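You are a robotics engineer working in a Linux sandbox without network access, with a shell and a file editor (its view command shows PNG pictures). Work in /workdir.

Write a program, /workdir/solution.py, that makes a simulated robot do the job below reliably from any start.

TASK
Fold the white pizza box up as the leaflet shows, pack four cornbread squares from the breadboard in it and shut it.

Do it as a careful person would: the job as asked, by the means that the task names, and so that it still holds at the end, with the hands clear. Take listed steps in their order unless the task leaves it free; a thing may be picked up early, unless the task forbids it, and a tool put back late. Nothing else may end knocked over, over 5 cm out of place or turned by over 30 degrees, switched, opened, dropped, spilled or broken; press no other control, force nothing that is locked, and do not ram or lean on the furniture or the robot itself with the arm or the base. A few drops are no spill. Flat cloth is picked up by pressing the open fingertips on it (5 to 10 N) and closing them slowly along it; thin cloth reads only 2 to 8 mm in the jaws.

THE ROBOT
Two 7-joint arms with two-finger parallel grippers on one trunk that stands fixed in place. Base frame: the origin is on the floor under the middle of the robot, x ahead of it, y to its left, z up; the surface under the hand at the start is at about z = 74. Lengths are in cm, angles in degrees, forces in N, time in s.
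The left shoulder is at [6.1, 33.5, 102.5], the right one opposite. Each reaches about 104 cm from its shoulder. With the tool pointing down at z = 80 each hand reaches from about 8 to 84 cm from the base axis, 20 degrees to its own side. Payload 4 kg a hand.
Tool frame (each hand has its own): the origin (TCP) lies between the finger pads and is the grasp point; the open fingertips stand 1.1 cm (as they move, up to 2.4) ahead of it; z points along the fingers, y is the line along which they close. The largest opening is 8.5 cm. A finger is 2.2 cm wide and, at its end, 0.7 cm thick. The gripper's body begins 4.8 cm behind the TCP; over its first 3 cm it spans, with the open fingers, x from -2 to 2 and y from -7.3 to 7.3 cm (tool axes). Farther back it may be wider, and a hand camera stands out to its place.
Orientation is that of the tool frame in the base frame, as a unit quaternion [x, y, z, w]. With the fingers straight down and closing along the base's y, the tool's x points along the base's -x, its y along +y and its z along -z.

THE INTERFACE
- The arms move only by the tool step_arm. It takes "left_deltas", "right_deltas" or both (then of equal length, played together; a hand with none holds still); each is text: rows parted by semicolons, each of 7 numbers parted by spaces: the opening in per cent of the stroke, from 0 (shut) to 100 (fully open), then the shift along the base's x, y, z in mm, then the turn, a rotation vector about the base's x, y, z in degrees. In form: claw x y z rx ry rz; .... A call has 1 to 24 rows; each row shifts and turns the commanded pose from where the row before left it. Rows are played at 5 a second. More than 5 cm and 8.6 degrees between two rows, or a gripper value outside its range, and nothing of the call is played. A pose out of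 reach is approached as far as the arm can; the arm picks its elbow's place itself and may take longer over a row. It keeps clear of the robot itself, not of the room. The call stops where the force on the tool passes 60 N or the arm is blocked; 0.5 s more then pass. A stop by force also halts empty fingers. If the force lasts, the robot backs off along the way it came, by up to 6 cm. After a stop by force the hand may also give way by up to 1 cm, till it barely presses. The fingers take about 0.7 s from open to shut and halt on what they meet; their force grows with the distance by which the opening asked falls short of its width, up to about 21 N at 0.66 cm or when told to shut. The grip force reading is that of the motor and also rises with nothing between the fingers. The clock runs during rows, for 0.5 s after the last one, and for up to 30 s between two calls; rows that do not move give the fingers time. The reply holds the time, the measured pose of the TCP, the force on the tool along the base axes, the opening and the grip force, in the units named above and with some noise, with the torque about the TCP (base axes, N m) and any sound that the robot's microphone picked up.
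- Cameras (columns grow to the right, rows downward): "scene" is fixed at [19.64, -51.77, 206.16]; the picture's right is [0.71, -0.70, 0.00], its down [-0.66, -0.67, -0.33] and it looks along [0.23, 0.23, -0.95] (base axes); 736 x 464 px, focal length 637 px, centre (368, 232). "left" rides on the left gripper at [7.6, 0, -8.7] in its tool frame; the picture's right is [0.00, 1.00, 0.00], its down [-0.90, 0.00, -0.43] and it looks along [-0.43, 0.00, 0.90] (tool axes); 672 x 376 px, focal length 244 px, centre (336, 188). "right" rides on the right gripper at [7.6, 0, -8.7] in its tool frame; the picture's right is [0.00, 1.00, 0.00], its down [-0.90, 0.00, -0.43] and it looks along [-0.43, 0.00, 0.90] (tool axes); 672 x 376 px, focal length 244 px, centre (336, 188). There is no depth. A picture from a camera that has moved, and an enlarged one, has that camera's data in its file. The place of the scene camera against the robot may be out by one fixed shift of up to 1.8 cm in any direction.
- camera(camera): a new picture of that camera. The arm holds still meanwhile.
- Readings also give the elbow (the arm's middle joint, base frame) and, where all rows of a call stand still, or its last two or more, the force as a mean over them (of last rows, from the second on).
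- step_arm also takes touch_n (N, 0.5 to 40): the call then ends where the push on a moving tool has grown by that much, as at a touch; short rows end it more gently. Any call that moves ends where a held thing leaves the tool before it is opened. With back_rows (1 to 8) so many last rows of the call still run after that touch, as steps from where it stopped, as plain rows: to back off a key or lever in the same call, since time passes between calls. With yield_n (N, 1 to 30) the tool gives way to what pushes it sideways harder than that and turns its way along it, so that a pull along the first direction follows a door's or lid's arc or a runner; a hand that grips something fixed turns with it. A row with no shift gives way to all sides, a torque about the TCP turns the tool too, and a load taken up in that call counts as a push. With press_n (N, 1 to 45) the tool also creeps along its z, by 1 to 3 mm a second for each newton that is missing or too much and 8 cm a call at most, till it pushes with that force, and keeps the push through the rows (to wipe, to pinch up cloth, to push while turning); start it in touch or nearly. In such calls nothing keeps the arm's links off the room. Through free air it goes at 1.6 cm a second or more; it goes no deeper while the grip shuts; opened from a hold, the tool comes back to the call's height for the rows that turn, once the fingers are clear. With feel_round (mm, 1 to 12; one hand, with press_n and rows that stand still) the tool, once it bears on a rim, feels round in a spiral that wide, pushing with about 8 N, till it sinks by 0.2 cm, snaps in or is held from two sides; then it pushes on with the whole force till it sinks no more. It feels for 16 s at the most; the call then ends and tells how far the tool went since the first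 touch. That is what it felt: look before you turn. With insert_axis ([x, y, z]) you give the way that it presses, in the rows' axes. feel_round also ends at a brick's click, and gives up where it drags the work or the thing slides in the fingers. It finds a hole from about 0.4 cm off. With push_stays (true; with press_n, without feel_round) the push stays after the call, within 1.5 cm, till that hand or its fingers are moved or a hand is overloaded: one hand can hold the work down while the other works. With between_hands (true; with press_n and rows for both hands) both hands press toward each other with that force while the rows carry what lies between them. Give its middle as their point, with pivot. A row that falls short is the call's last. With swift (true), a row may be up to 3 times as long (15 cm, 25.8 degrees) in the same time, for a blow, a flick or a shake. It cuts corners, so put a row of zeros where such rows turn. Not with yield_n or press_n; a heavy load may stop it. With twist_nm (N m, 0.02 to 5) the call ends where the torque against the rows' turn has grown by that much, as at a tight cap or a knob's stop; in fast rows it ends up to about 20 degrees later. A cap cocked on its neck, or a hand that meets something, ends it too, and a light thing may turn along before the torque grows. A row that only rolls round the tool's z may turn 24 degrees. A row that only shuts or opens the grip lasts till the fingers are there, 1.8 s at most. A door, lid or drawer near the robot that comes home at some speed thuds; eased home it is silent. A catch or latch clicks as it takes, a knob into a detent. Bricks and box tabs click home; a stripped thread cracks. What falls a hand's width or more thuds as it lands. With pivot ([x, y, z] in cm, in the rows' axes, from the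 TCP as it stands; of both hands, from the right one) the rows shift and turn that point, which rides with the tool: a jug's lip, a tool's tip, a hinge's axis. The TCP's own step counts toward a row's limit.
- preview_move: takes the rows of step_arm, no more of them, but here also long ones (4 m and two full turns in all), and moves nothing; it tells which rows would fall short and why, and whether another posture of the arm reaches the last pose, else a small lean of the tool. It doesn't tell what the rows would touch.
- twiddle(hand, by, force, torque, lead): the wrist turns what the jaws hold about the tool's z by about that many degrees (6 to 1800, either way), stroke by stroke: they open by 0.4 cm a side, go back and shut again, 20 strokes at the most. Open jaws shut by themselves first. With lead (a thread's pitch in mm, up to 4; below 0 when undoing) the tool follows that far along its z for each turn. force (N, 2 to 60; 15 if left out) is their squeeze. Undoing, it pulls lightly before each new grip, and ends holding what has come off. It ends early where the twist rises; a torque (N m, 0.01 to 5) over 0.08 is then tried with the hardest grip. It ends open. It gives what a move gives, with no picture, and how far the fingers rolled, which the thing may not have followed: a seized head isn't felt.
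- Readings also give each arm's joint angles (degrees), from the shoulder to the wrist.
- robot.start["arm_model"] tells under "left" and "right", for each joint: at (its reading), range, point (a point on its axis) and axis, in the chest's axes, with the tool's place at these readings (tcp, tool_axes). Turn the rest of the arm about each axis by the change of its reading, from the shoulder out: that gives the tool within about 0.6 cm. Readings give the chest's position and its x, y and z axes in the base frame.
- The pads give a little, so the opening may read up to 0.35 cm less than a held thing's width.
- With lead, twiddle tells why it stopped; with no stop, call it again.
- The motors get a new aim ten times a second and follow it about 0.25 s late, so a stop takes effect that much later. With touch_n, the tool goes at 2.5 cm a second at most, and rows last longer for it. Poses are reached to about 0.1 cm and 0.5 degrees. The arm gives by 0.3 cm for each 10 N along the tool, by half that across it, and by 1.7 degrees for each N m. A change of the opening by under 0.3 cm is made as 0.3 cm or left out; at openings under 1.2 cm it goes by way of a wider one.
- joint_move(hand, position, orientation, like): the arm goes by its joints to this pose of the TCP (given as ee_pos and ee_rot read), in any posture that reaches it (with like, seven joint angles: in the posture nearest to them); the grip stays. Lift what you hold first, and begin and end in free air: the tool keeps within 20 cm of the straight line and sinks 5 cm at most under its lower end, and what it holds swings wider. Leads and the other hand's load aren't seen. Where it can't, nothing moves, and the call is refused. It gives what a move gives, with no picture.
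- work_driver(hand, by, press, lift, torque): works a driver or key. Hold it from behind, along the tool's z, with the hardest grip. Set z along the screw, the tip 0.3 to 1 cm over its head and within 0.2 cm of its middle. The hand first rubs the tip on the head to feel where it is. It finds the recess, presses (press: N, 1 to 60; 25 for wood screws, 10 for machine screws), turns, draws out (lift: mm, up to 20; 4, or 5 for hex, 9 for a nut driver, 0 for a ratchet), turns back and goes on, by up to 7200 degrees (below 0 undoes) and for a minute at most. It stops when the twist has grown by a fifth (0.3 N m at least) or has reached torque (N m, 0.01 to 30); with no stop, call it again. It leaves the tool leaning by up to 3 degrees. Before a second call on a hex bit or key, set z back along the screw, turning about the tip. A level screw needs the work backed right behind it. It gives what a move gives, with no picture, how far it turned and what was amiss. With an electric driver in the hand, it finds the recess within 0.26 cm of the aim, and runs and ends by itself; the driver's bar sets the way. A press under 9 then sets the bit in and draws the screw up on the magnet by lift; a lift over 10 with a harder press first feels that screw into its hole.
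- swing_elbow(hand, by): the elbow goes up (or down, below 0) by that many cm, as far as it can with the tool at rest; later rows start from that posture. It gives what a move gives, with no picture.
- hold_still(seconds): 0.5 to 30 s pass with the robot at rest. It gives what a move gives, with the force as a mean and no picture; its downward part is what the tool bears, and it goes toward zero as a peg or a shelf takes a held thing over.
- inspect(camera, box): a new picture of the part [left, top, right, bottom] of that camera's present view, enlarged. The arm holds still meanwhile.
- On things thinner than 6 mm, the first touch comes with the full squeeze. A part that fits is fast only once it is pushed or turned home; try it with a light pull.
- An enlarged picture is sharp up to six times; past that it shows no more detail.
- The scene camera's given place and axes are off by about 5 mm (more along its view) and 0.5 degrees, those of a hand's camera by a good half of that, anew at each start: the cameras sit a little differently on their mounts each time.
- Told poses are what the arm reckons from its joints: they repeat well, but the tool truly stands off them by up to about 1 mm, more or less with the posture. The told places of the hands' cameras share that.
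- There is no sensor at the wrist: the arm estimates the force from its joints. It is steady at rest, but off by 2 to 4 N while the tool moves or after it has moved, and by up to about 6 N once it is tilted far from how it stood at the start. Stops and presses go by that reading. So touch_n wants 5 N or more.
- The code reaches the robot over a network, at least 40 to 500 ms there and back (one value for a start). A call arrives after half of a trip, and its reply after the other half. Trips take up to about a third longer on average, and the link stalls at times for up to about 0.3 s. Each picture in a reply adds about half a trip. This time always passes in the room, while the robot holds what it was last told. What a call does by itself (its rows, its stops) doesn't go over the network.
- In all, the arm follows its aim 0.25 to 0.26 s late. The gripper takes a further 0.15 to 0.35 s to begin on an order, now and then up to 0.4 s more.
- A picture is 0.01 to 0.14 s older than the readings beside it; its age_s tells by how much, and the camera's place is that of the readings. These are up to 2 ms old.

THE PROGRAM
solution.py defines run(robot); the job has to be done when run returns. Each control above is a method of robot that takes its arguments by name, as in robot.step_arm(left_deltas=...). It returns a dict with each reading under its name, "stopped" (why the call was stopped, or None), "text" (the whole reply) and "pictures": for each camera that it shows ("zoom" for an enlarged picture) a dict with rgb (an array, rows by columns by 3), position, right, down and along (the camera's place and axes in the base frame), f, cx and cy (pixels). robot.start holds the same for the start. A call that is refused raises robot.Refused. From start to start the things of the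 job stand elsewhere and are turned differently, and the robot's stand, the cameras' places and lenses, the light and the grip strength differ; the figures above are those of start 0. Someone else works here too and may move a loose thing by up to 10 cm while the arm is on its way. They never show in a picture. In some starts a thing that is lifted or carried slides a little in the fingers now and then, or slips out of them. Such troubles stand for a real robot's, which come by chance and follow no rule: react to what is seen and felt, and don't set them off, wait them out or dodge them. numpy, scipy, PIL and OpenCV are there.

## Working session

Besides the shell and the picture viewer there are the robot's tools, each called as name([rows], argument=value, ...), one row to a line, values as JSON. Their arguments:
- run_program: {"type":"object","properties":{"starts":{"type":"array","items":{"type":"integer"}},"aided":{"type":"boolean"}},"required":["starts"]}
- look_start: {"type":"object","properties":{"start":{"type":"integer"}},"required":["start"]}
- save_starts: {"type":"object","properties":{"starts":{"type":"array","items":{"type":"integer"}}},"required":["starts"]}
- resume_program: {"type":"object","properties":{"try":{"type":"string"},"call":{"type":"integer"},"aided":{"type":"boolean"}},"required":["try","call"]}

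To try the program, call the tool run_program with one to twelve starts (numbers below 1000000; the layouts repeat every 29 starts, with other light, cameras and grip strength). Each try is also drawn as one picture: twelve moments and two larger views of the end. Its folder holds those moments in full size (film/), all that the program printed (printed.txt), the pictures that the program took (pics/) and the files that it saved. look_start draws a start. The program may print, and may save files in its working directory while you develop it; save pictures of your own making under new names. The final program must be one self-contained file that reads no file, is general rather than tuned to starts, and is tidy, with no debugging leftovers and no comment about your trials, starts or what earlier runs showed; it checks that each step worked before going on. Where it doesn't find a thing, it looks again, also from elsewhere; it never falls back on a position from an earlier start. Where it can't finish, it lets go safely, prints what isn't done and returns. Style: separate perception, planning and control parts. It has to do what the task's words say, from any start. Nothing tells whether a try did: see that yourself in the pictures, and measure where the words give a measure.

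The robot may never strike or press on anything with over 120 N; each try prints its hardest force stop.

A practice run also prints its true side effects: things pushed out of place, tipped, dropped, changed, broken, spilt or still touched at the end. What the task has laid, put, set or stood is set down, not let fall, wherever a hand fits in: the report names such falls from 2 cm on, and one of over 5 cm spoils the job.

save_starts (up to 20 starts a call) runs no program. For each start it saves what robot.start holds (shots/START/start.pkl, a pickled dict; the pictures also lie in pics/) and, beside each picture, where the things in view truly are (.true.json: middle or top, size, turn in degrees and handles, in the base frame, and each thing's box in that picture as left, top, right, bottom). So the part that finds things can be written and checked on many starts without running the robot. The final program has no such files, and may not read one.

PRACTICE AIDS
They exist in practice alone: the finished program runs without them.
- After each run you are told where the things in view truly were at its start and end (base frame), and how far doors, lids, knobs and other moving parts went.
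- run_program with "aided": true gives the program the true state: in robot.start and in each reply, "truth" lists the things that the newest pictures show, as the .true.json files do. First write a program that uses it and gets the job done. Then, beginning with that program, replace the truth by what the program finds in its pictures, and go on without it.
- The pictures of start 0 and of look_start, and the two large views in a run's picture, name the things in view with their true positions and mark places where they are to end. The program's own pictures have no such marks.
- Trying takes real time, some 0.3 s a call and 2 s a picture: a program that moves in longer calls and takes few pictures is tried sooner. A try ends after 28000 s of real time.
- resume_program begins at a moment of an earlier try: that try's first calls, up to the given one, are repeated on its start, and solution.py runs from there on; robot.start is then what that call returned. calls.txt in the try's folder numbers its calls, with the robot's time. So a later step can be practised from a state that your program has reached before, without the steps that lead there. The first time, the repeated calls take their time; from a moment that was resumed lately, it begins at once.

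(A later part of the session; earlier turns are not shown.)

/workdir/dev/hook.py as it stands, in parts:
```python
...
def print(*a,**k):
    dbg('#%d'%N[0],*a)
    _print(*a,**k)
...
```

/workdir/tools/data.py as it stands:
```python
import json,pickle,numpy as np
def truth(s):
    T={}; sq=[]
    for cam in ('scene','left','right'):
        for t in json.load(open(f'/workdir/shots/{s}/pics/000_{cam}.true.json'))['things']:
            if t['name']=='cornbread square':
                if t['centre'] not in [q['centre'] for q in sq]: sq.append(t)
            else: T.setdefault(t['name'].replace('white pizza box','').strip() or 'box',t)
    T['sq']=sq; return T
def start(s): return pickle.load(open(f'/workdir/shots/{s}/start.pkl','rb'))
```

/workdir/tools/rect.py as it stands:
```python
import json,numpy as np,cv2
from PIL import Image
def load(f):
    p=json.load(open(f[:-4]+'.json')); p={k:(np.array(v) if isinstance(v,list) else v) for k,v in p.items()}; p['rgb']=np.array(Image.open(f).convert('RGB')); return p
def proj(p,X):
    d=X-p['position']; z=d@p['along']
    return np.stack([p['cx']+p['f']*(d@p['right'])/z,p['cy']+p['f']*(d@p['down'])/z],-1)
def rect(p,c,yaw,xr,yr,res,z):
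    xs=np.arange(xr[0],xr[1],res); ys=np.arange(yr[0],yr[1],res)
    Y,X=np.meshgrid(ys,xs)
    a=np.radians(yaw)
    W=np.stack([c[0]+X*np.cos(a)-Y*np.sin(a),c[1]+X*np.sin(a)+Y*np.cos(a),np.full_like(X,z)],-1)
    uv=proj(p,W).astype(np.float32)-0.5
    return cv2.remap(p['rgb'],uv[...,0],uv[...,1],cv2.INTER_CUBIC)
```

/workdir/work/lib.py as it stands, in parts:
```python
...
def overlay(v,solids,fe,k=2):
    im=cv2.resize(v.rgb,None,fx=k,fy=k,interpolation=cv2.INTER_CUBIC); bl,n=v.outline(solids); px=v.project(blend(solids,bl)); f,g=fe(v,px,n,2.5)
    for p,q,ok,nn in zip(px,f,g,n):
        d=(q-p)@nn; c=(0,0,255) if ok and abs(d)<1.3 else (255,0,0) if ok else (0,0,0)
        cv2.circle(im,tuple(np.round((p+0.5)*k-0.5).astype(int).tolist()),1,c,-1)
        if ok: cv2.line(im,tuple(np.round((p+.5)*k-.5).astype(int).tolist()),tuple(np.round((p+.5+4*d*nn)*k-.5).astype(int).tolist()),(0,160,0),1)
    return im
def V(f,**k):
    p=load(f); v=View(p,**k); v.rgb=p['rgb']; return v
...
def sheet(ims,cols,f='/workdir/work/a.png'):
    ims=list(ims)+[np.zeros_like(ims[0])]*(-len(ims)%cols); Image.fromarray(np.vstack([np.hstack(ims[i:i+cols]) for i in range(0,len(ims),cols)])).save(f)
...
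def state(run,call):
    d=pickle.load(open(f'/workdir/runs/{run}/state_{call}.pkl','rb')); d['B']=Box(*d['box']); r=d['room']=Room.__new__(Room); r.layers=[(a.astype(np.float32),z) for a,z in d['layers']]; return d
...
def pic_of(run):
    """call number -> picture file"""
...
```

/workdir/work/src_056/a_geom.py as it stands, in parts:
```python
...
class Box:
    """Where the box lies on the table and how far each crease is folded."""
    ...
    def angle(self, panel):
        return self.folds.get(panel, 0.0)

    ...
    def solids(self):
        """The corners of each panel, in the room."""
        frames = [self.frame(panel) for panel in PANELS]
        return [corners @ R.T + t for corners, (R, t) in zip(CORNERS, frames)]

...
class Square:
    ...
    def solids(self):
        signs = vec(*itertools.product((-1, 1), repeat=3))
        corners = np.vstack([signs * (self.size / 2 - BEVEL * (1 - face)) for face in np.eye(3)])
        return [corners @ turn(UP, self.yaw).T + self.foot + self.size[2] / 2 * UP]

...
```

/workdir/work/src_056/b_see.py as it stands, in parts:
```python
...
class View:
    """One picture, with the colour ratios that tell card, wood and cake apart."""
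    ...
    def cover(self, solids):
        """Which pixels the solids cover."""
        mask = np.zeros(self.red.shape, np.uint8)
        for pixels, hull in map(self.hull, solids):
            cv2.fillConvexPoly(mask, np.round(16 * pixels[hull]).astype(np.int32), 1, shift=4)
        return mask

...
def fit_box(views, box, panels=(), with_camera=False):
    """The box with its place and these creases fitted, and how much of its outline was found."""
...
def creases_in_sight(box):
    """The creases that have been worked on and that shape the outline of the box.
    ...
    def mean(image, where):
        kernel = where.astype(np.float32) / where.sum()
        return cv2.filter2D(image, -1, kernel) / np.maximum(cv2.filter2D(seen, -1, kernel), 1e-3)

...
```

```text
truly, at the start (base frame, cm): white pizza box middle [61.4, -17.1, 74.2], turned 119.0 degrees; cornbread square middle [69.7, 7.0, 76.5], turned -9.0 degrees; white pizza box inside top [61.3, -17.2, 74.3], turned 119.0 degrees; cornbread square middle [61.7, 7.8, 76.5], turned -4.0 degrees; cornbread square middle [62.6, 17.0, 76.5], turned -7.0 degrees; cornbread square middle [70.6, 16.2, 76.5], turned -3.0 degrees; white pizza box back wall middle [51.3, -22.7, 74.2], turned to -0.1 degrees (shut 90.0, open 0.0); white pizza box left back ear middle [56.7, -32.4, 74.2], turned to -0.0 degrees (shut 90.0, open 0.0); white pizza box right back ear middle [46.0, -13.0, 74.2], turned to -0.0 degrees (shut 90.0, open 0.0); white pizza box lid middle [41.5, -28.1, 74.1], turned to 0.1 degrees (shut 90.0, open 0.0); white pizza box left side middle [66.8, -26.8, 74.2], turned to -0.0 degrees (shut 90.0, open 0.0); white pizza box right side middle [56.1, -7.4, 74.2], turned to -0.0 degrees (shut 90.0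, open 0.0); white pizza box left lid wing middle [46.1, -37.1, 74.1], turned to 0.0 degrees (shut 90.0, open 0.0); white pizza box right lid wing middle [36.4, -19.3, 74.1], turned to 0.0 degrees (shut 90.0, open 0.0); napkin middle [65.7, 32.2, 75.8], its own corners [[69.8, 34.4, 74.1], [75.3, 28.4, 74.1], [67.2, 23.3, 74.1], [54.6, 41.0, 74.1]], 29% lying open; white pizza box front wall middle [71.6, -11.5, 74.2], turned to -0.0 degrees (shut 90.0, open 0.0)
truly, at the end (base frame, cm): white pizza box middle [48.2, -19.4, 74.1], turned 177.0 degrees; cornbread square middle [51.3, -23.0, 75.8], turned -3.0 degrees; white pizza box inside top [48.2, -19.6, 74.3], turned 177.0 degrees; cornbread square middle [44.5, -22.5, 75.8], turned -3.0 degrees; cornbread square middle [51.5, -16.4, 75.8], turned -4.0 degrees; cornbread square middle [44.7, -16.0, 75.8], turned -3.0 degrees; white pizza box right back ear middle [41.8, -27.9, 76.6], turned to 89.5 degrees (shut 90.0, open 0.0); white pizza box back wall middle [47.6, -28.7, 76.6], turned to 87.5 degrees (shut 90.0, open 0.0); white pizza box left back ear middle [53.6, -28.6, 76.6], turned to 89.5 degrees (shut 90.0, open 0.0); white pizza box lid middle [48.1, -20.1, 78.9], turned to 93.5 degrees (shut 90.0, open 0.0); napkin middle [65.7, 32.2, 75.8], its own corners [[69.8, 34.4, 74.1], [75.3, 28.4, 74.1], [67.2, 23.3, 74.1], [54.6, 41.0, 74.1]], 29% lying open; white pizza box right lid wing middle [40.0, -19.3, 77.0], turned to 92.4 degrees (shut 90.0, open 0.0); white pizza box right side middle [39.5, -18.9, 76.6], turned to 89.4 degrees (shut 90.0, open 0.0); breadboard middle [66.2, 12.0, 74.5], turned -6.0 degrees; white pizza box wall top middle [48.7, -10.6, 79.1], turned to 86.3 degrees (shut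 90.0, open 0.0); white pizza box front wall middle [48.7, -10.2, 76.6], turned to 89.4 degrees (shut 90.0, open 0.0)
truly, parts that move: white pizza box back wall turns from 90 (shut) to 0 (open) degrees: -0.1 at the start, -0.5 to 90.5 on the way, 87.5 at the end; white pizza box left back ear turns from 90 (shut) to 0 (open) degrees: -0 at the start, -17.2 to 142.4 on the way, 89.5 at the end; white pizza box right back ear turns from 90 (shut) to 0 (open) degrees: -0 at the start, -24.6 to 142.2 on the way, 89.5 at the end; white pizza box lid turns from 90 (shut) to 0 (open) degrees: 0.1 at the start, -0.2 to 93.5 on the way, 93.5 at the end; white pizza box left side turns from 90 (shut) to 0 (open) degrees: -0 at the start, -0 to 142.3 on the way, 89.4 at the end; white pizza box right side turns from 90 (shut) to 0 (open) degrees: -0 at the start, -0 to 145 on the way, 89.4 at the end; white pizza box left lid wing turns from 90 (shut) to 0 (open) degrees: 0 at the start, 0 to 157.6 on the way, 92.4 at the end; white pizza box right lid wing turns from 90 (shut) to 0 (open) degrees: 0 at the start, 0 to 157.7 on the way, 92.4 at the end
END t=1039 calls=464 real=1546

start 56: the program ran to its end; ended at 1268 s after 563 calls; force stops 0; side effects: none; picture: runs/056_start56/film.png
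truly, at the start (base frame, cm): white pizza box middle [66.6, -25.8, 74.2], turned -179.0 degrees; cornbread square middle [66.2, 2.7, 76.5], turned -77.0 degrees; white pizza box inside top [66.6, -26.0, 74.3], turned -179.0 degrees; cornbread square middle [72.9, 12.9, 76.5], turned -75.0 degrees; cornbread square middle [75.1, 5.2, 76.5], turned -71.0 degrees; cornbread square middle [64.1, 10.4, 76.5], turned -72.0 degrees; white pizza box right side middle [55.5, -26.0, 74.2], turned to -0.0 degrees (shut 90.0, open 0.0); white pizza box right back ear middle [55.7, -37.5, 74.2], turned to -0.0 degrees (shut 90.0, open 0.0); white pizza box back wall middle [66.8, -37.5, 74.2], turned to -0.1 degrees (shut 90.0, open 0.0); white pizza box right front ear middle [55.4, -14.2, 74.2], turned to -0.0 degrees (shut 90.0, open 0.0); white pizza box right lid wing middle [56.8, -49.0, 74.1], turned to 0.0 degrees (shut 90.0, open 0.0); white pizza box front wall middle [66.5, -14.2, 74.2], turned to -0.0 degrees (shut 90.0, open 0.0); white pizza box lid middle [66.9, -48.6, 74.1], turned to 0.1 degrees (shut 90.0, open 0.0); white pizza box wall top middle [66.4, -11.4, 74.2], turned to -0.0 degrees (shut 90.0, open 0.0); white pizza box left side middle [77.7, -25.7, 74.2], turned to -0.0 degrees (shut 90.0, open 0.0); white pizza box left back ear middle [77.9, -37.3, 74.2], turned to -0.0 degrees (shut 90.0, open 0.0)
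truly, at the end (base frame, cm): white pizza box middle [48.0, -20.2, 74.1], turned -180.0 degrees; cornbread square middle [51.4, -23.7, 75.8], turned -179.0 degrees; white pizza box inside top [48.0, -20.4, 74.3], turned -180.0 degrees; cornbread square middle [44.7, -23.8, 75.8], turned -180.0 degrees; cornbread square middle [51.4, -16.9, 75.8], turned -180.0 degrees; cornbread square middle [44.7, -17.3, 75.8], turned -180.0 degrees; white pizza box lid flap middle [48.2, -46.8, 90.0], turned to 50.0 degrees (shut 90.0, open 0.0); white pizza box right lid wing middle [40.1, -39.1, 84.3], turned to 93.8 degrees (shut 90.0, open 0.0); white pizza box lid middle [48.2, -40.0, 82.6], turned to -0.3 degrees (shut 90.0, open 0.0); white pizza box left lid wing middle [56.2, -39.0, 84.3], turned to 94.4 degrees (shut 90.0, open 0.0); white pizza box right back ear middle [42.1, -29.3, 76.6], turned to 84.9 degrees (shut 90.0, open 0.0); white pizza box back wall middle [48.1, -31.3, 75.7], turned to 38.7 degrees (shut 90.0, open 0.0); white pizza box left back ear middle [54.0, -29.2, 76.6], turned to 84.8 degrees (shut 90.0, open 0.0); napkin middle [65.7, 27.2, 75.8], its own corners [[69.8, 29.4, 74.1], [75.3, 23.4, 74.1], [67.2, 18.4, 74.1], [54.6, 36.0, 74.1]], 29% lying open; white pizza box right side middle [39.3, -20.3, 76.6], turned to 89.1 degrees (shut 90.0, open 0.0); white pizza box wall top middle [48.0, -11.4, 79.1], turned to 86.7 degrees (shut 90.0, open 0.0)
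truly, parts that move: white pizza box right side turns from 90 (shut) to 0 (open) degrees: -0 at the start, -0 to 146.3 on the way, 89.1 at the end; white pizza box right back ear turns from 90 (shut) to 0 (open) degrees: -0 at the start, -27.9 to 142.1 on the way, 84.9 at the end; white pizza box back wall turns from 90 (shut) to 0 (open) degrees: -0.1 at the start, -0.4 to 90.5 on the way, 38.7 at the end; white pizza box right front ear turns from 90 (shut) to 0 (open) degrees: -0 at the start, -27.9 to 141.7 on the way, 89.6 at the end; white pizza box right lid wing turns from 90 (shut) to 0 (open) degrees: 0 at the start, 0 to 158.9 on the way, 93.8 at the end; white pizza box front wall turns from 90 (shut) to 0 (open) degrees: -0 at the start, -0 to 90.6 on the way, 89.4 at the end; white pizza box lid turns from 90 (shut) to 0 (open) degrees: 0.1 at the start, -0.3 to 13.3 on the way, -0.3 at the end; white pizza box wall top turns from 90 (shut) to 0 (open) degrees: -0 at the start, -0 to 88.3 on the way, 86.7 at the end
Trying again, because the box seems to have been moved.
Stopped because the box is not in sight. Not done: four squares are packed; the lid is shut.
END t=1268 calls=563 real=1780

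start 41: the program ran to its end; ended at 1225 s after 478 calls; force stops 0; side effects: none; picture: runs/056_start41/film.png
truly, at the start (base frame, cm): white pizza box middle [66.0, -15.7, 74.2], turned 177.0 degrees; cornbread square middle [71.2, 22.1, 76.5], turned -13.0 degrees; white pizza box inside top [66.0, -15.9, 74.3], turned 177.0 degrees; cornbread square middle [63.5, 24.3, 76.5], turned -17.0 degrees; cornbread square middle [68.7, 13.3, 76.5], turned -19.0 degrees; cornbread square middle [61.0, 15.5, 76.5], turned -14.0 degrees; napkin middle [55.7, 42.2, 75.8], its own corners [[59.8, 44.4, 74.1], [65.3, 38.4, 74.1], [57.2, 33.4, 74.1], [44.6, 51.0, 74.1]], 29% lying open; breadboard middle [66.1, 18.8, 74.5], turned -16.0 degrees; white pizza box right side middle [54.9, -15.1, 74.2], turned to -0.0 degrees (shut 90.0, open 0.0); white pizza box right front ear middle [55.5, -3.4, 74.2], turned to -0.0 degrees (shut 90.0, open 0.0); white pizza box right back ear middle [54.3, -26.7, 74.2], turned to -0.0 degrees (shut 90.0, open 0.0); white pizza box front wall middle [66.6, -4.1, 74.2], turned to -0.0 degrees (shut 90.0, open 0.0); white pizza box back wall middle [65.4, -27.3, 74.2], turned to -0.1 degrees (shut 90.0, open 0.0); white pizza box wall top middle [66.7, -1.3, 74.2], turned to -0.0 degrees (shut 90.0, open 0.0); white pizza box right lid wing middle [54.7, -38.2, 74.1], turned to 0.0 degrees (shut 90.0, open 0.0); white pizza box inner wall middle [66.9, 1.4, 74.2], turned to 0.0 degrees (shut 90.0, open 0.0)
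truly, at the end (base frame, cm): white pizza box middle [39.6, -4.8, 74.1], turned -151.0 degrees; cornbread square middle [44.4, -6.3, 75.8], turned -151.0 degrees; white pizza box inside top [39.7, -4.9, 74.3], turned -151.0 degrees; cornbread square middle [38.5, -9.5, 75.8], turned -151.0 degrees; cornbread square middle [41.3, -0.6, 75.8], turned -151.0 degrees; cornbread square middle [35.3, -3.9, 75.8], turned 29.0 degrees; white pizza box wall top middle [35.3, 3.0, 79.1], turned to 85.1 degrees (shut 90.0, open 0.0); white pizza box front wall middle [35.1, 3.3, 76.6], turned to 89.4 degrees (shut 90.0, open 0.0); white pizza box inner wall middle [35.5, 2.6, 76.7], turned to 94.0 degrees (shut 90.0, open 0.0); white pizza box lid flap middle [35.7, 2.3, 76.9], turned to 86.6 degrees (shut 90.0, open 0.0); green t-shirt middle [57.2, -60.9, 77.0], its own corners (two of the hem, then the upper outer ends) [[58.3, -64.1, 74.9], [59.0, -61.5, 74.1], [65.8, -55.1, 74.1], [47.2, -63.6, 74.2]], the middle of its top edge [55.5, -56.5, 74.2], 21% lying open; white pizza box left side middle [47.2, -0.5, 76.6], turned to 89.3 degrees (shut 90.0, open 0.0); white pizza box left lid wing middle [46.9, -1.2, 77.0], turned to 93.8 degrees (shut 90.0, open 0.0); white pizza box lid middle [40.0, -5.4, 79.0], turned to 93.1 degrees (shut 90.0, open 0.0); napkin middle [55.7, 42.2, 75.8], its own corners [[59.8, 44.4, 74.1], [65.3, 38.4, 74.1], [57.2, 33.4, 74.1], [44.6, 51.0, 74.1]], 29% lying open; breadboard middle [66.1, 18.8, 74.5], turned -16.0 degrees
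truly, parts that move: white pizza box right side turns from 90 (shut) to 0 (open) degrees: -0 at the start, -0 to 144.6 on the way, 89.4 at the end; white pizza box right front ear turns from 90 (shut) to 0 (open) degrees: -0 at the start, -23.5 to 141.9 on the way, 89.6 at the end; white pizza box right back ear turns from 90 (shut) to 0 (open) degrees: -0 at the start, -23.4 to 142.4 on the way, 89.4 at the end; white pizza box front wall turns from 90 (shut) to 0 (open) degrees: -0 at the start, -0 to 90.6 on the way, 89.4 at the end; white pizza box back wall turns from 90 (shut) to 0 (open) degrees: -0.1 at the start, -0.8 to 90.5 on the way, 87.5 at the end; white pizza box wall top turns from 90 (shut) to 0 (open) degrees: -0 at the start, -0 to 86.8 on the way, 85.1 at the end; white pizza box right lid wing turns from 90 (shut) to 0 (open) degrees: 0 at the start, 0 to 160 on the way, 94.2 at the end; white pizza box inner wall turns from 90 (shut) to 0 (open) degrees: 0 at the start, 0 to 124.2 on the way, 94 at the end
END t=1225 calls=478 real=1870

start 51: the program ran to its end; ended at 1178 s after 504 calls; force stops 0; side effects: none; picture: runs/056_start51/film.png
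truly, at the start (base frame, cm): white pizza box middle [68.2, -9.1, 74.1], turned 157.0 degrees; cornbread square middle [67.2, 15.9, 76.5], turned -92.0 degrees; white pizza box inside top [68.2, -9.2, 74.3], turned 157.0 degrees; cornbread square middle [67.0, 23.9, 76.5], turned -87.0 degrees; cornbread square middle [76.2, 24.0, 76.5], turned -90.0 degrees; cornbread square middle [76.4, 16.1, 76.5], turned -86.0 degrees; white pizza box right back ear middle [53.5, -15.3, 74.1], turned to 0.0 degrees (shut 90.0, open 0.0); white pizza box right lid wing middle [49.8, -26.3, 74.1], turned to 0.0 degrees (shut 90.0, open 0.0); white pizza box right side middle [58.0, -4.7, 74.1], turned to 0.0 degrees (shut 90.0, open 0.0); white pizza box back wall middle [63.6, -19.8, 74.1], turned to -0.0 degrees (shut 90.0, open 0.0); napkin middle [65.7, 37.2, 75.8], its own corners [[69.8, 39.4, 74.1], [75.3, 33.4, 74.1], [67.2, 28.4, 74.1], [54.6, 46.0, 74.1]], 29% lying open; white pizza box lid middle [59.2, -30.0, 74.1], turned to 0.0 degrees (shut 90.0, open 0.0); breadboard middle [71.7, 20.0, 74.5], turned -89.0 degrees; white pizza box right front ear middle [62.7, 6.1, 74.1], turned to -0.0 degrees (shut 90.0, open 0.0); white pizza box left back ear middle [73.8, -24.1, 74.1], turned to 0.0 degrees (shut 90.0, open 0.0); white pizza box lid flap middle [55.0, -39.7, 74.1], turned to 0.0 degrees (shut 90.0, open 0.0)
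truly, at the end (base frame, cm): white pizza box middle [46.4, -22.7, 74.1], turned -179.0 degrees; cornbread square middle [43.1, -19.1, 75.8], turned -180.0 degrees; white pizza box inside top [46.4, -22.8, 74.3], turned -179.0 degrees; cornbread square middle [49.9, -26.0, 75.8], turned -179.0 degrees; cornbread square middle [43.1, -26.0, 75.8], turned -179.0 degrees; cornbread square middle [49.7, -19.5, 75.8], turned -179.0 degrees; white pizza box right back ear middle [40.6, -31.6, 76.6], turned to 89.4 degrees (shut 90.0, open 0.0); white pizza box back wall middle [46.6, -31.9, 76.6], turned to 87.5 degrees (shut 90.0, open 0.0); white pizza box left back ear middle [52.5, -31.4, 76.6], turned to 89.5 degrees (shut 90.0, open 0.0); white pizza box lid middle [46.4, -23.4, 78.9], turned to 93.3 degrees (shut 90.0, open 0.0); white pizza box right lid wing middle [38.3, -23.3, 77.0], turned to 94.2 degrees (shut 90.0, open 0.0); white pizza box right side middle [37.7, -22.9, 76.6], turned to 89.4 degrees (shut 90.0, open 0.0); white pizza box left side middle [55.0, -22.5, 76.6], turned to 89.4 degrees (shut 90.0, open 0.0); napkin middle [65.7, 37.2, 75.8], its own corners [[69.8, 39.4, 74.1], [75.3, 33.4, 74.1], [67.2, 28.4, 74.1], [54.6, 46.0, 74.1]], 29% lying open; green t-shirt middle [67.2, -65.9, 77.0], its own corners (two of the hem, then the upper outer ends) [[68.3, -69.1, 74.9], [69.0, -66.5, 74.1], [75.8, -60.1, 74.1], [57.2, -68.6, 74.2]], the middle of its top edge [65.5, -61.5, 74.2], 21% lying open; white pizza box wall top middle [46.2, -13.8, 79.1], turned to 86.8 degrees (shut 90.0, open 0.0)
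truly, parts that move: white pizza box right back ear turns from 90 (shut) to 0 (open) degrees: 0 at the start, -23.9 to 142 on the way, 89.4 at the end; white pizza box right lid wing turns from 90 (shut) to 0 (open) degrees: 0 at the start, 0 to 160.3 on the way, 94.2 at the end; white pizza box right side turns from 90 (shut) to 0 (open) degrees: 0 at the start, 0 to 144.8 on the way, 89.4 at the end; white pizza box back wall turns from 90 (shut) to 0 (open) degrees: -0 at the start, -0.5 to 90.5 on the way, 87.5 at the end; white pizza box lid turns from 90 (shut) to 0 (open) degrees: 0 at the start, -0.2 to 93.3 on the way, 93.3 at the end; white pizza box right front ear turns from 90 (shut) to 0 (open) degrees: -0 at the start, -23.9 to 141.5 on the way, 89.6 at the end; white pizza box left back ear turns from 90 (shut) to 0 (open) degrees: 0 at the start, -19.1 to 142.2 on the way, 89.5 at the end; white pizza box lid flap turns from 90 (shut) to 0 (open) degrees: 0 at the start, 0 to 111 on the way, 86.4 at the end
Trying again, because the square slipped out.
END t=1178 calls=504 real=1778
```

```bash
cd /workdir; grep -n "SEEN\|click" -A0 runs/056_start50/log.txt | cut -c1-220; tools/lg 056_start50 'press_tabs|lock_front' fw,wt,iw | head -32 | cut -c1-200
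```

```text
21:#15 SEEN t=38 (60.6 -21.8 114) 
--
58:#45 SEEN t=109 (60.8 -22.1 114) lbe=-6 lfe=-7 ls=87
--
78:#59 SEEN t=138 (47.8 -19.9 180) lbe=-6 lfe=-6 ls=87
--
116:#90 SEEN t=213 (47.8 -19.9 180) lbe=-6 lfe=-6 ls=87 rbe=-9 rfe=-9 rs=86
--
136:#104 SEEN t=242 (42.9 -21.0 180) lbe=-6 lfe=-6 ls=87 rbe=-9 rfe=-10 rs=86
--
179:#141 SEEN t=325 (42.9 -20.9 180) lbe=83 lfe=-6 ls=87 rbe=83 rfe=-10 rs=87
--
220:#176 SEEN t=407 (42.8 -20.7 179) lbe=83 lfe=83 ls=87 rbe=83 rfe=83 rs=87
--
268:#220 t=511 lock_front_wall/press_tabs_home L e(0.1,0.1,0.3) F(2,0,2) w0.96/20 R e(0,0.1,1.5) F(-6,-7,37) w0.00/20 J[(51,55,8,67,-7,58,-42) (72,28,31,137,10,4,33)] | (42.9 -20.7 179) fw=90 iw=100 lbe=83 lfe=90 ls=89 r
--
280:#230 SEEN t=535 (42.8 -20.6 179) fw=90 iw=72 lbe=83 lfe=83 ls=92 rbe=83 rfe=83 rs=91 wt=33
--
323:#267 SEEN t=618 (43.0 -20.4 179) fw=90 iw=72 lbe=83 lfe=83 ls=92 rbe=83 rfe=83 rs=91 wt=33
--
367:#305 SEEN t=702 (43.0 -20.3 179) fw=90 iw=72 lbe=83 lfe=83 ls=93 rbe=83 rfe=83 rs=91 wt=33
--
411:#343 SEEN t=784 (43.0 -20.2 179) fw=90 iw=72 lbe=83 lfe=83 ls=93 rbe=83 rfe=83 rs=91 wt=33
--
455:#381 SEEN t=868 (43.1 -20.0 179) fw=90 iw=72 lbe=83 lfe=83 ls=93 rbe=83 rfe=83 rs=91 wt=33
--
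499:#419 SEEN t=951 (43.1 -19.8 179) fw=90 iw=72 lbe=83 lfe=83 ls=92 rbe=83 rfe=83 rs=91 wt=33
--
543:#457 SEEN t=1033 (43.1 -19.6 179) fw=90 iw=72 lbe=83 lfe=83 ls=93 rbe=83 rfe=83 rs=91 wt=33
#205 t=473 lock_front_wall/travel L e(0,0,0) F(-1,0,-1) w8.48/0 R e(0.3,-0.1,1.2) F(-1,-4,29) w0.00/20 | (42.8 -20.7 179) fw=31 iw=57
#206 t=475 fold_front/lock_front_wall L e(0,0,0) F(0,1,-2) w8.48/0 R e(0.3,-0.1,1.2) F(-1,-4,29) w0.00/20 | (42.8 -20.7 179) fw=31 iw=57
#207 t=480 fold_front/lock_front_wall L e(0,0.1,0) F(-1,3,-2) w4.92/1 R e(0.3,-0.1,1.2) F(-1,-4,29) w0.00/20 | (42.8 -20.7 179) fw=82 iw=57
#208 t=486 fold_front/lock_front_wall L e(0,0,0.3) F(-2,1,2) w3.60/2 R e(0.3,-0.1,1.2) F(-1,-4,29) w0.00/20 | (42.8 -20.7 179) fw=90 iw=105 wt=8
#209 t=492 fold_front/lock_front_wall L e(0,-0.1,0.8) F(-2,1,9) w1.59/21 R e(0.3,-0.1,1.2) F(-1,-4,29) w0.00/21 | (42.8 -20.7 179) fw=90 iw=122 wt=40
#210 t=494 fold_front/lock_front_wall L e(0,0,0.6) F(-1,1,7) w1.12/14 R e(0.3,-0.1,1.2) F(-1,-4,29) w0.00/20 | (42.8 -20.7 179) fw=90 iw=123 wt=51
#211 t=495 fold_front/lock_front_wall L e(0,0.1,0.5) F(-1,1,6) w0.92/20 R e(0.3,-0.1,1.2) F(-1,-4,29) w0.00/20 | (42.8 -20.7 179) fw=91 iw=121 wt=58
#212 t=497 lock_front_wall/lift_off L e(0.1,0,0.5) F(-2,1,6) w0.92/20 R e(0,0,0.1) F(0,-1,-1) w0.00/24 | (42.8 -20.7 179) fw=90 iw=120 wt=59
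#213 t=498 lock_front_wall/lift_off L e(0.1,0,0.5) F(-2,1,6) w0.92/20 R e(0,0,0.1) F(-2,-2,-2) w0.00/24 | (42.8 -20.7 179) fw=90 iw=120 wt=59
#214 t=501 lock_front_wall/press_tabs_home L e(0.1,0,0.5) F(0,-1,6) w0.92/19 R e(0,0,0.1) F(-2,-2,0) w0.00/24 | (42.9 -20.8 179) fw=90 iw=120 wt=60
#215 t=502 lock_front_wall/press_tabs_home L e(0.1,0,0.5) F(0,-1,6) w0.92/20 R e(0,-0.1,0.1) F(-2,0,-1) w0.00/24 | (42.9 -20.8 179) fw=90 iw=120 wt=60
#216 t=504 lock_front_wall/press_tabs_home L e(0.1,0,0.5) F(0,-1,5) w0.92/20 R e(0,0,0.3) F(-2,-1,4) w0.00/24 | (42.9 -20.8 179) fw=90 iw=120 wt=60
#217 t=505 lock_front_wall/press_tabs_home L e(0.1,0,0.5) F(0,-1,5) w0.92/19 R e(0,0,0.7) F(-4,-4,18) w0.00/24 | (42.9 -20.8 179) fw=90 iw=119 wt=60
#218 t=506 lock_front_wall/press_tabs_home L e(0.1,0,0.5) F(0,0,5) w0.92/20 R e(0,0,1.2) F(-6,-6,29) w0.00/24 | (42.9 -20.8 179) fw=90 iw=119 wt=61
#219 t=507 lock_front_wall/press_tabs_home L e(0.1,0,0.4) F(0,0,4) w0.92/20 R e(0,0.1,1.6) F(-7,-8,40) w0.00/20 | (42.9 -20.8 179) fw=90 iw=111 wt=69
#220 t=511 lock_front_wall/press_tabs_home L e(0.1,0.1,0.3) F(2,0,2) w0.96/20 R e(0,0.1,1.5) F(-6,-7,37) w0.00/20 | (42.9 -20.7 179) fw=90 iw=100 wt=81 heard: click, click
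#221 t=514 lock_front_wall/press_tabs_home L e(0.1,0,0.3) F(0,-1,2) w0.96/21 R e(0,0.1,0.1) F(-1,0,0) w0.00/24 | (42.9 -20.8 179) fw=90 iw=100 wt=81
#222 t=518 fold_front/lock_front_wall L e(0,-0.1,0) F(-1,-1,0) w8.50/0 R e(0,0,0.2) F(-2,0,0) w0.00/25 | (42.9 -20.8 179) fw=90 iw=100 wt=79
#223 t=520 fold_front/lock_front_wall L e(0.1,0,0) F(-3,0,-3) w8.50/0 R e(0,0,0.2) F(-2,0,0) w0.00/24 | (42.9 -20.8 179) fw=90 iw=100 wt=79
#241 t=553 lock_front_wall/travel L e(0,0,0) F(0,-1,0) w8.48/0 R e(0.3,-0.5,1.1) F(-1,-10,26) w0.00/20 | (42.9 -20.7 179) fw=90 iw=100 wt=79
#242 t=555 fold_front/lock_front_wall L e(0,0,-0.1) F(0,0,-2) w8.48/0 R e(0.3,-0.5,1.1) F(-1,-9,26) w0.00/20 | (42.9 -20.7 179) fw=90 iw=100 wt=79
#243 t=561 fold_front/lock_front_wall L e(0,0.1,0) F(-2,2,-2) w4.92/0 R e(0.3,-0.4,1) F(-1,-8,26) w0.00/20 | (42.9 -20.7 179) fw=90 iw=100 wt=79
#244 t=567 fold_front/lock_front_wall L e(0.1,0.1,0) F(-1,1,1) w3.64/0 R e(0.3,-0.3,1) F(-1,-8,26) w0.00/20 | (42.9 -20.6 179) fw=90 iw=100 wt=79
#245 t=572 fold_front/lock_front_wall L e(0.1,0.1,0) F(-1,2,0) w1.04/1 R e(0.3,-0.3,1.1) F(-1,-7,26) w0.00/20 | (42.9 -20.6 179) fw=90 iw=100 wt=79
#246 t=574 fold_front/lock_front_wall L e(0,0.1,0) F(-1,2,-1) w0.96/5 R e(0.3,-0.3,1.1) F(0,-7,26) w0.00/20 | (42.9 -20.6 179) fw=90 iw=102 wt=79
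#247 t=576 fold_front/lock_front_wall L e(0,0.1,0) F(-3,2,-1) w0.96/17 R e(0.3,-0.3,1.1) F(0,-7,26) w0.00/20 | (42.9 -20.6 179) fw=90 iw=102 wt=79
#248 t=578 lock_front_wall/lift_off L e(0.1,0,0) F(-1,0,-1) w0.96/16 R e(0,0,0) F(0,1,-1) w0.00/24 | (43.0 -20.6 179) fw=90 iw=102 wt=79
#249 t=579 lock_front_wall/lift_off L e(0.1,0,0) F(-1,0,-1) w0.96/17 R e(0,-0.1,0) F(-2,-1,-1) w0.00/24 | (43.0 -20.6 179) fw=90 iw=102 wt=79
#250 t=582 lock_front_wall/press_tabs_home L e(0.1,0,0) F(0,-1,0) w0.96/17 R e(0,-0.1,0) F(-2,-2,-1) w0.00/24 | (43.0 -20.6 179) fw=90 iw=102 wt=79
#251 t=583 lock_front_wall/press_tabs_home L e(0.1,0,0) F(0,-1,0) w0.96/16 R e(0,-0.1,0) F(-4,-3,-1) w0.00/24 | (43.0 -20.6 179) fw=90 iw=102 wt=79
#252 t=584 lock_front_wall/press_tabs_home L e(0.1,0,0) F(0,-1,0) w0.96/16 R e(0,0,0.1) F(-4,-4,4) w0.00/24 | (43.0 -20.6 179) fw=90 iw=102 wt=79
#253 t=585 lock_front_wall/press_tabs_home L e(0.1,0.1,0) F(0,-1,0) w0.96/16 R e(0,0,0.6) F(-5,-5,15) w0.00/24 | (43.0 -20.6 179) fw=90 iw=102 wt=79Traceback (most recent call last):
  File "<stdin>", line 10, in <module>
BrokenPipeError: [Errno 32] Broken pipe
```

```bash
cd /workdir && grep -n "SEEN\|TRUE\|share\|Trying\|wood [1-9]" runs/056_start56/log.txt | tail -34 | cut -c1-220
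```

```text
240:     TRUE (47.9 -20.0 180) lbe=-7 rbe=-12 rs=86
258:   share 0.93
259:#199 SEEN t=470 (46.0 -19.0 180) lbe=-6 lfe=-7 ls=87 rbe=-12 rfe=-12 rs=88
260:     TRUE (45.9 -19.0 180) lbe=-7 rbe=-12 rfe=-12
300:   share 0.89
301:#235 SEEN t=552 (45.9 -18.8 180) lbe=83 lfe=-7 ls=87 rbe=83 rfe=-13 rs=88
302:     TRUE (45.9 -18.9 180) lbe=83 rbe=83 rfe=-12
342:   share 0.90
343:#271 SEEN t=636 (46.0 -18.8 180) lbe=83 lfe=83 ls=88 rbe=83 rfe=83 rs=89
344:     TRUE (46.0 -18.8 180) lbe=83 rbe=83
404:   share 0.95
405:#327 SEEN t=770 (45.9 -18.7 180) fw=90 iw=95 lbe=83 lfe=90 ls=92 rbe=83 rfe=90 rs=91 wt=85
406:     TRUE (45.9 -18.8 180) lbe=83 rbe=83 rs=89 wt=87
424:   share 0.98
425:#341 SEEN t=797 (48.0 -20.0 180) fw=90 iw=95 lbe=83 lfe=90 ls=92 rbe=83 rfe=90 rs=91 wt=85
426:     TRUE (48.0 -20.1 180) lbe=83 rbe=83 rs=89 wt=87
461:   share 0.96
462:#371 SEEN t=871 (47.9 -19.8 181) fw=90 iw=95 lbe=83 lfe=90 ls=92 rbe=83 rfe=90 rlw=96 rs=92 wt=85
463:     TRUE (47.9 -19.9 181) lbe=83 rbe=83 rlw=94 rs=89 wt=87
498:   share 0.86
499:#401 SEEN t=944 (48.1 -19.9 181) fw=90 iw=95 lbe=83 lfe=90 llw=99 ls=92 rbe=83 rfe=90 rlw=96 rs=92 wt=85
500:     TRUE (48.0 -19.9 180) lbe=83 llw=94 rbe=83 rlw=94 rs=89 wt=87
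535:   share 0.88
536:#431 SEEN t=1010 (48.1 -20.0 181) fw=90 iw=95 lbe=83 lf=54 lfe=90 llw=98 ls=92 rbe=83 rfe=90 rlw=96 rs=92 wt=85
537:     TRUE (48.1 -20.1 180) lbe=83 llw=94 lf=50 rbe=83 rlw=94 rs=89 wt=87
569:   share 0.77
570:#459 SEEN t=1065 (48.0 -20.2 181) bw=39 fw=90 iw=95 l=-3 lbe=83 lf=56 lfe=90 llw=97 ls=91 rbe=83 rfe=90 rlw=97 rs=92 wt=85
571:     TRUE (48.0 -20.2 180) bw=39 lbe=85 llw=94 lf=50 rbe=85 rlw=94 rs=89 wt=87
614:   wood 57.4
660:   wood 17.1
674:   share 0.69
681:   share 0.65
687:   share 0.65
694:   share 0.68
```

```bash
cd /workdir && for f in runs/05[056]_start*/log.txt; do grep "heard:.*click" $f | sed -E 's/.*(press_tabs_home|lock_front_wall|shut[a-z_\/]*) .* R e\S+ F(\S+) .*heard:(.*)/\1 \2 \3/' | tr '\n' ';' | cut -c1-150; echo; done | sort | uniq | head -40; sed -n 608,616p runs/056_start56/log.txt | cut -c1-200; cat > work/t27.py <<'EOF'
exec(open('/workdir/work/lib.py').read())
run='056_start56'; P=pic_of(run); d=state(run,459); B=d['B']
cs=[k for k in sorted(P) if P[k].endswith('right.png') and k>460][:2]; print(cs)
vs=[V(P[k],error=d['errors']['right'],opening=0) for k in cs]
b,sh=fit_box(vs,B,creases_in_sight(B)); print(sh,b.centre,b.folds)
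ims=[overlay(v,b.solids(),View.card_edges,1) for v in vs]
ims+=[np.dstack([v.card*255,v.wood*160,v.bare*255]).astype(np.uint8) for v in vs]
sheet(ims,2)
EOF
python3 work/t27.py
```

```text
press_tabs_home (-1,-6,44)  click, click;
press_tabs_home (-10,-5,38)  click, click;
press_tabs_home (-2,-2,28)  click, click;
press_tabs_home (-3,-8,41)  click, click;
press_tabs_home (-4,-10,42)  click, click;
press_tabs_home (-4,-4,32)  click, click;
press_tabs_home (-4,-5,38)  click, click;
press_tabs_home (-4,-6,38)  click, click;
press_tabs_home (-4,-6,44)  click, click;
press_tabs_home (-4,-7,39)  click, click;
press_tabs_home (-4,-8,42)  click, click;
press_tabs_home (-5,-9,42)  click, click;
press_tabs_home (-6,-5,34)  click, click;
press_tabs_home (-6,-5,42)  click, click;
press_tabs_home (-6,-6,34)  click, click;
press_tabs_home (-6,-6,36)  click, click;
press_tabs_home (-6,-7,37)  click, click;
press_tabs_home (-6,-7,38)  click, click;
press_tabs_home (-6,-7,40)  click, click;
press_tabs_home (-6,-8,38)  click, click;
press_tabs_home (-7,-8,35)  click, click;
press_tabs_home (-7,-8,38)  click, click;
press_tabs_home (-7,-8,47)  click, click;
press_tabs_home (-7,-8,49)  click, click;
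press_tabs_home (-7,-9,38)  click, click;
press_tabs_home (-8,-4,37)  click, click;
press_tabs_home (-8,-6,35)  click, click;
press_tabs_home (-8,-6,38)  click, click;
press_tabs_home (-9,-5,34)  click, click;
press_tabs_home (-9,-5,35)  click, click;
press_tabs_home (-9,-6,36)  click, click;
#489 t=1128 transfer/take L e(-0.1,0,0.1) F(1,-1,4) w4.45/5 J[(20,61,1,55,6,56,-37) (-25,9,3,101,0,70,29)] | (48.0 -20.2 180) SQ[(72.9,12.8,76.5,105,0)] bw=39 fw=89 llw=94 lf=50 rbe=85 rlw=94 wt=87
#490 t=1129 transfer/take L e(-0.1,0,0.1) F(1,-1,5) w4.45/5 J[(20,61,1,55,6,56,-37) (-25,9,3,101,0,70,29)] | (48.0 -20.2 180) bw=39 fw=89 llw=94 lf=50 rbe=85 rlw=94 wt=87
#491 t=1131 transfer/carry L e(-0.1,-0.1,0.1) F(1,-1,1) w4.45/5 J[(20,58,1,52,6,62,-36) (-25,9,3,101,0,70,29)] | (48.0 -20.2 180) SQ[(73.0,12.8,81.7,105,0)] bw=39 fw=89 llw=94 lf=50 rbe=85 rlw=94 wt=8
#492 t=1136 carry/travel L e(-0.2,-0.1,0.1) F(0,0,2) w4.45/5 J[(35,55,-20,62,16,59,6) (-25,9,3,101,0,70,29)] | (48.0 -20.2 180) SQ[(52.5,-13.5,81.7,30,3)] bw=39 fw=89 iw=92 lbe=85 ls=89 lf=50 rbe=85 r
#493 t=1139 carry/travel L e(0,0,0) F(0,0,2) w4.45/5 J[(42,59,-27,56,20,61,25) (-25,9,3,101,0,70,29)] | (48.0 -20.2 180) SQ[(44.5,-23.8,81.7,1,0)] bw=39 fw=89 iw=92 lbe=85 ls=89 lf=50 rbe=85 rlw=94 rs
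#494 pic scene transfer/confirm
   wood 57.4
#495 t=1145 set_down/lower L e(0,0,-0.1) F(1,0,3) w4.45/5 J[(43,63,-26,58,21,55,25) (-25,9,3,101,0,70,29)] | (48.0 -20.2 180) SQ[(44.7,-23.8,76.1,1,1)] bw=39 fw=89 iw=92 lbe=85 ls=89 lf=50 rbe=85 rlw=
#496 t=1146 set_down/lower L e(0,0,0) F(0,-1,3) w4.45/5 J[(42,63,-26,58,21,55,25) (-25,9,3,101,0,70,29)] | (48.0 -20.2 180) SQ[(44.7,-23.8,75.8,0,0)] bw=39 fw=89 iw=92 lbe=85 ls=89 lf=50 rbe=85 rs=89 
[541, 543]
0.6918687589158345 [ 48.00356134 -20.18882711  74.        ] {('side', 1): np.float64(92.18632211430595), ('ear', 1, 1): 83, ('ear', 1, -1): 90, ('side', -1): np.float64(91.5800420185121), ('ear', -1, 1): 83, ('ear', -1, -1): 90, 'inner': 95, 'front': np.float64(90.06238317791467), 'top': 85, ('wing', 1): np.float64(97.18213674130679), ('wing', -1): np.float64(97.24663895582495), 'flap': np.float64(55.99353220566365), 'back': np.float64(39.98547960053138), 'lid': np.float64(-3.5174498199210804)}
```

View /workdir/work/a.png

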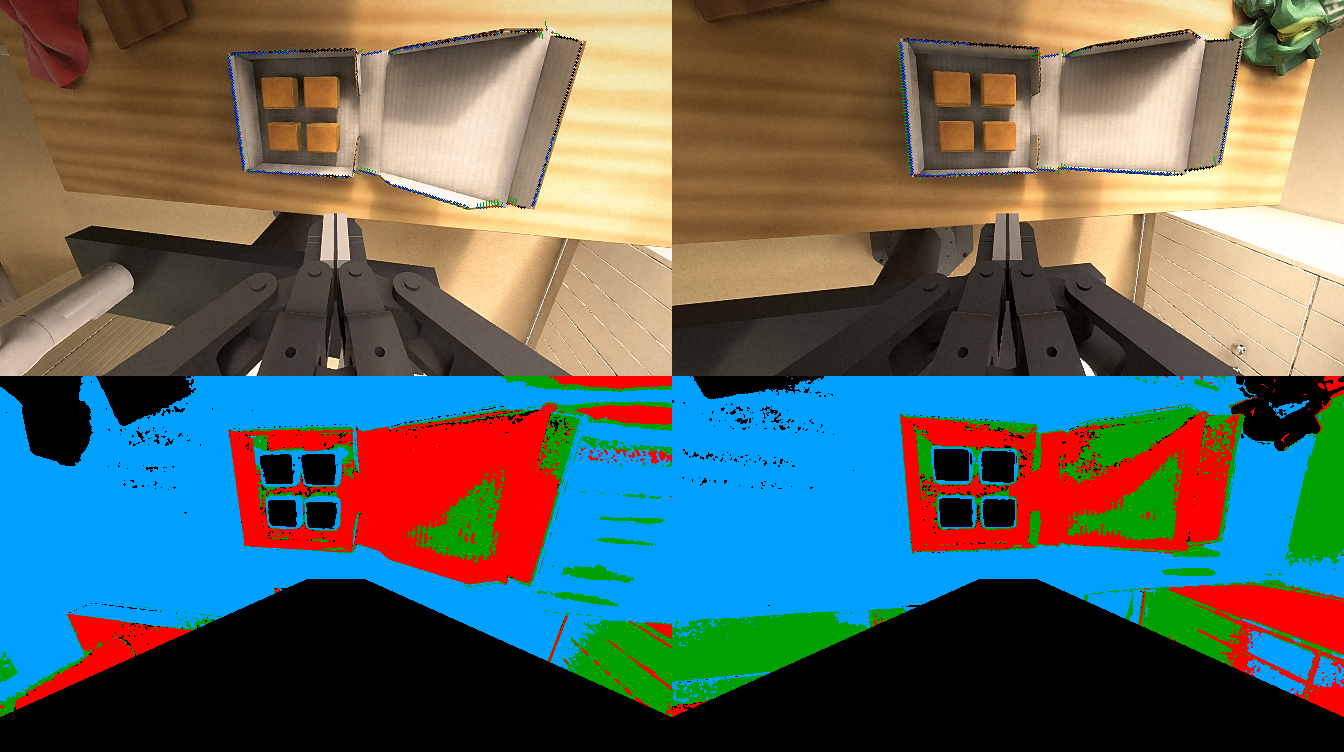

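```bash
cd /workdir && grep -n "Trying\|wood [0-9][0-9]" runs/056_start56/log.txt | cut -c1-100 | head; cat > work/colset.py <<'EOF'
exec(open('/workdir/work/lib.py').read())
import re,os
items=[]
for run in sorted(glob.glob('/workdir/runs/05[05-9]_start*/')+glob.glob('/workdir/runs/048_start*/')+glob.glob('/workdir/runs/06*_start*/')):
    run=run.split('/')[-2]
    if not os.path.exists(f'/workdir/runs/{run}/log.txt'): continue
    P=pic_of(run); L=open(f'/workdir/runs/{run}/log.txt').read()
    for m in re.finditer(r'#(\d+) SEEN t=\d+ \((.*?)\) (.*)\n\s+TRUE (.*)',L):
        c=int(m[1]); d=pickle.load(open(f'/workdir/runs/{run}/state_{c}.pkl','rb'))
        cs=[k for k in sorted(P) if k<=c and P[k].endswith('right.png')][-2:]
        nxt=re.search(r'#(\d+) pic scene (\S+)\n   wood',L[m.end():].split('SEEN')[0])
        items.append(dict(run=run,call=c,right=[P[k] for k in cs],scene=nxt and P[int(nxt[1])],errors=d['errors'],box=d['box'],true=m[4]))
pickle.dump(items,open('/workdir/work/colset.pkl','wb')); print(len(items))
EOF
python3 work/colset.py; cat > work/t28.py <<'EOF'
exec(open('/workdir/work/lib.py').read())
items=pickle.load(open('/workdir/work/colset.pkl','rb')); done=set()
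for it in items:
    B=Box(*it['box'])
    if not (25<B.angle('back')<60) or it['run'] in done or not it['scene']: continue
    done.add(it['run']); out=[]
    for f,cam in ((it['right'][0],'right'),(it['scene'],'scene')):
        v=V(f,error=it['errors'][cam],opening=0 if cam=='right' else None)
        cov=v.cover(B.solids()); k=7 if cam=='right' else 5
        card=(cv2.erode(cov,np.ones((k,k)))>0)&v.clear&(v.red>70); wood=(cv2.dilate(cov,np.ones((3*k,3*k)))>cv2.dilate(cov,np.ones((k,k))))&v.clear&(v.red>50)&(v.green<0.97)
        g=np.median(v.green[v.wood&(v.red<245)])
        s=lambda m,p:np.percentile(v.blue[m],p).round(2) if m.sum()>30 else '-'
        out.append('wb %.2f g %.2f card %s wood %s sat%.0f%% %s'%(v.wood_blue,g,s(card&(v.red<245),(3,15,50)),s(wood&(v.red<245),(50,97)),100*(v.red[wood]>245).mean(),s(wood&(v.red>245),(50,95))))
    print(it['run'][1:3],it['run'][9:],' | '.join(out))
EOF
python3 work/t28.py
```

```text
68:   wood 56.2
69:#51 Trying again, because the box seems to have been moved.
90:   wood 14.7
614:   wood 57.4
660:   wood 17.1Traceback (most recent call last):
  File "/workdir/work/colset.py", line 12, in <module>
    items.append(dict(run=run,call=c,right=[P[k] for k in cs],scene=nxt and P[int(nxt[1])],errors=d['errors'],box=d['box'],true=m[4]))
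                                                                            ~^^^^^^^^^^^^^
KeyError: 18
Traceback (most recent call last):
  File "/workdir/work/t28.py", line 2, in <module>
    items=pickle.load(open('/workdir/work/colset.pkl','rb')); done=set()
                      ~~~~^^^^^^^^^^^^^^^^^^^^^^^^^^^^^^^^^
FileNotFoundError: [Errno 2] No such file or directory: '/workdir/work/colset.pkl'
```

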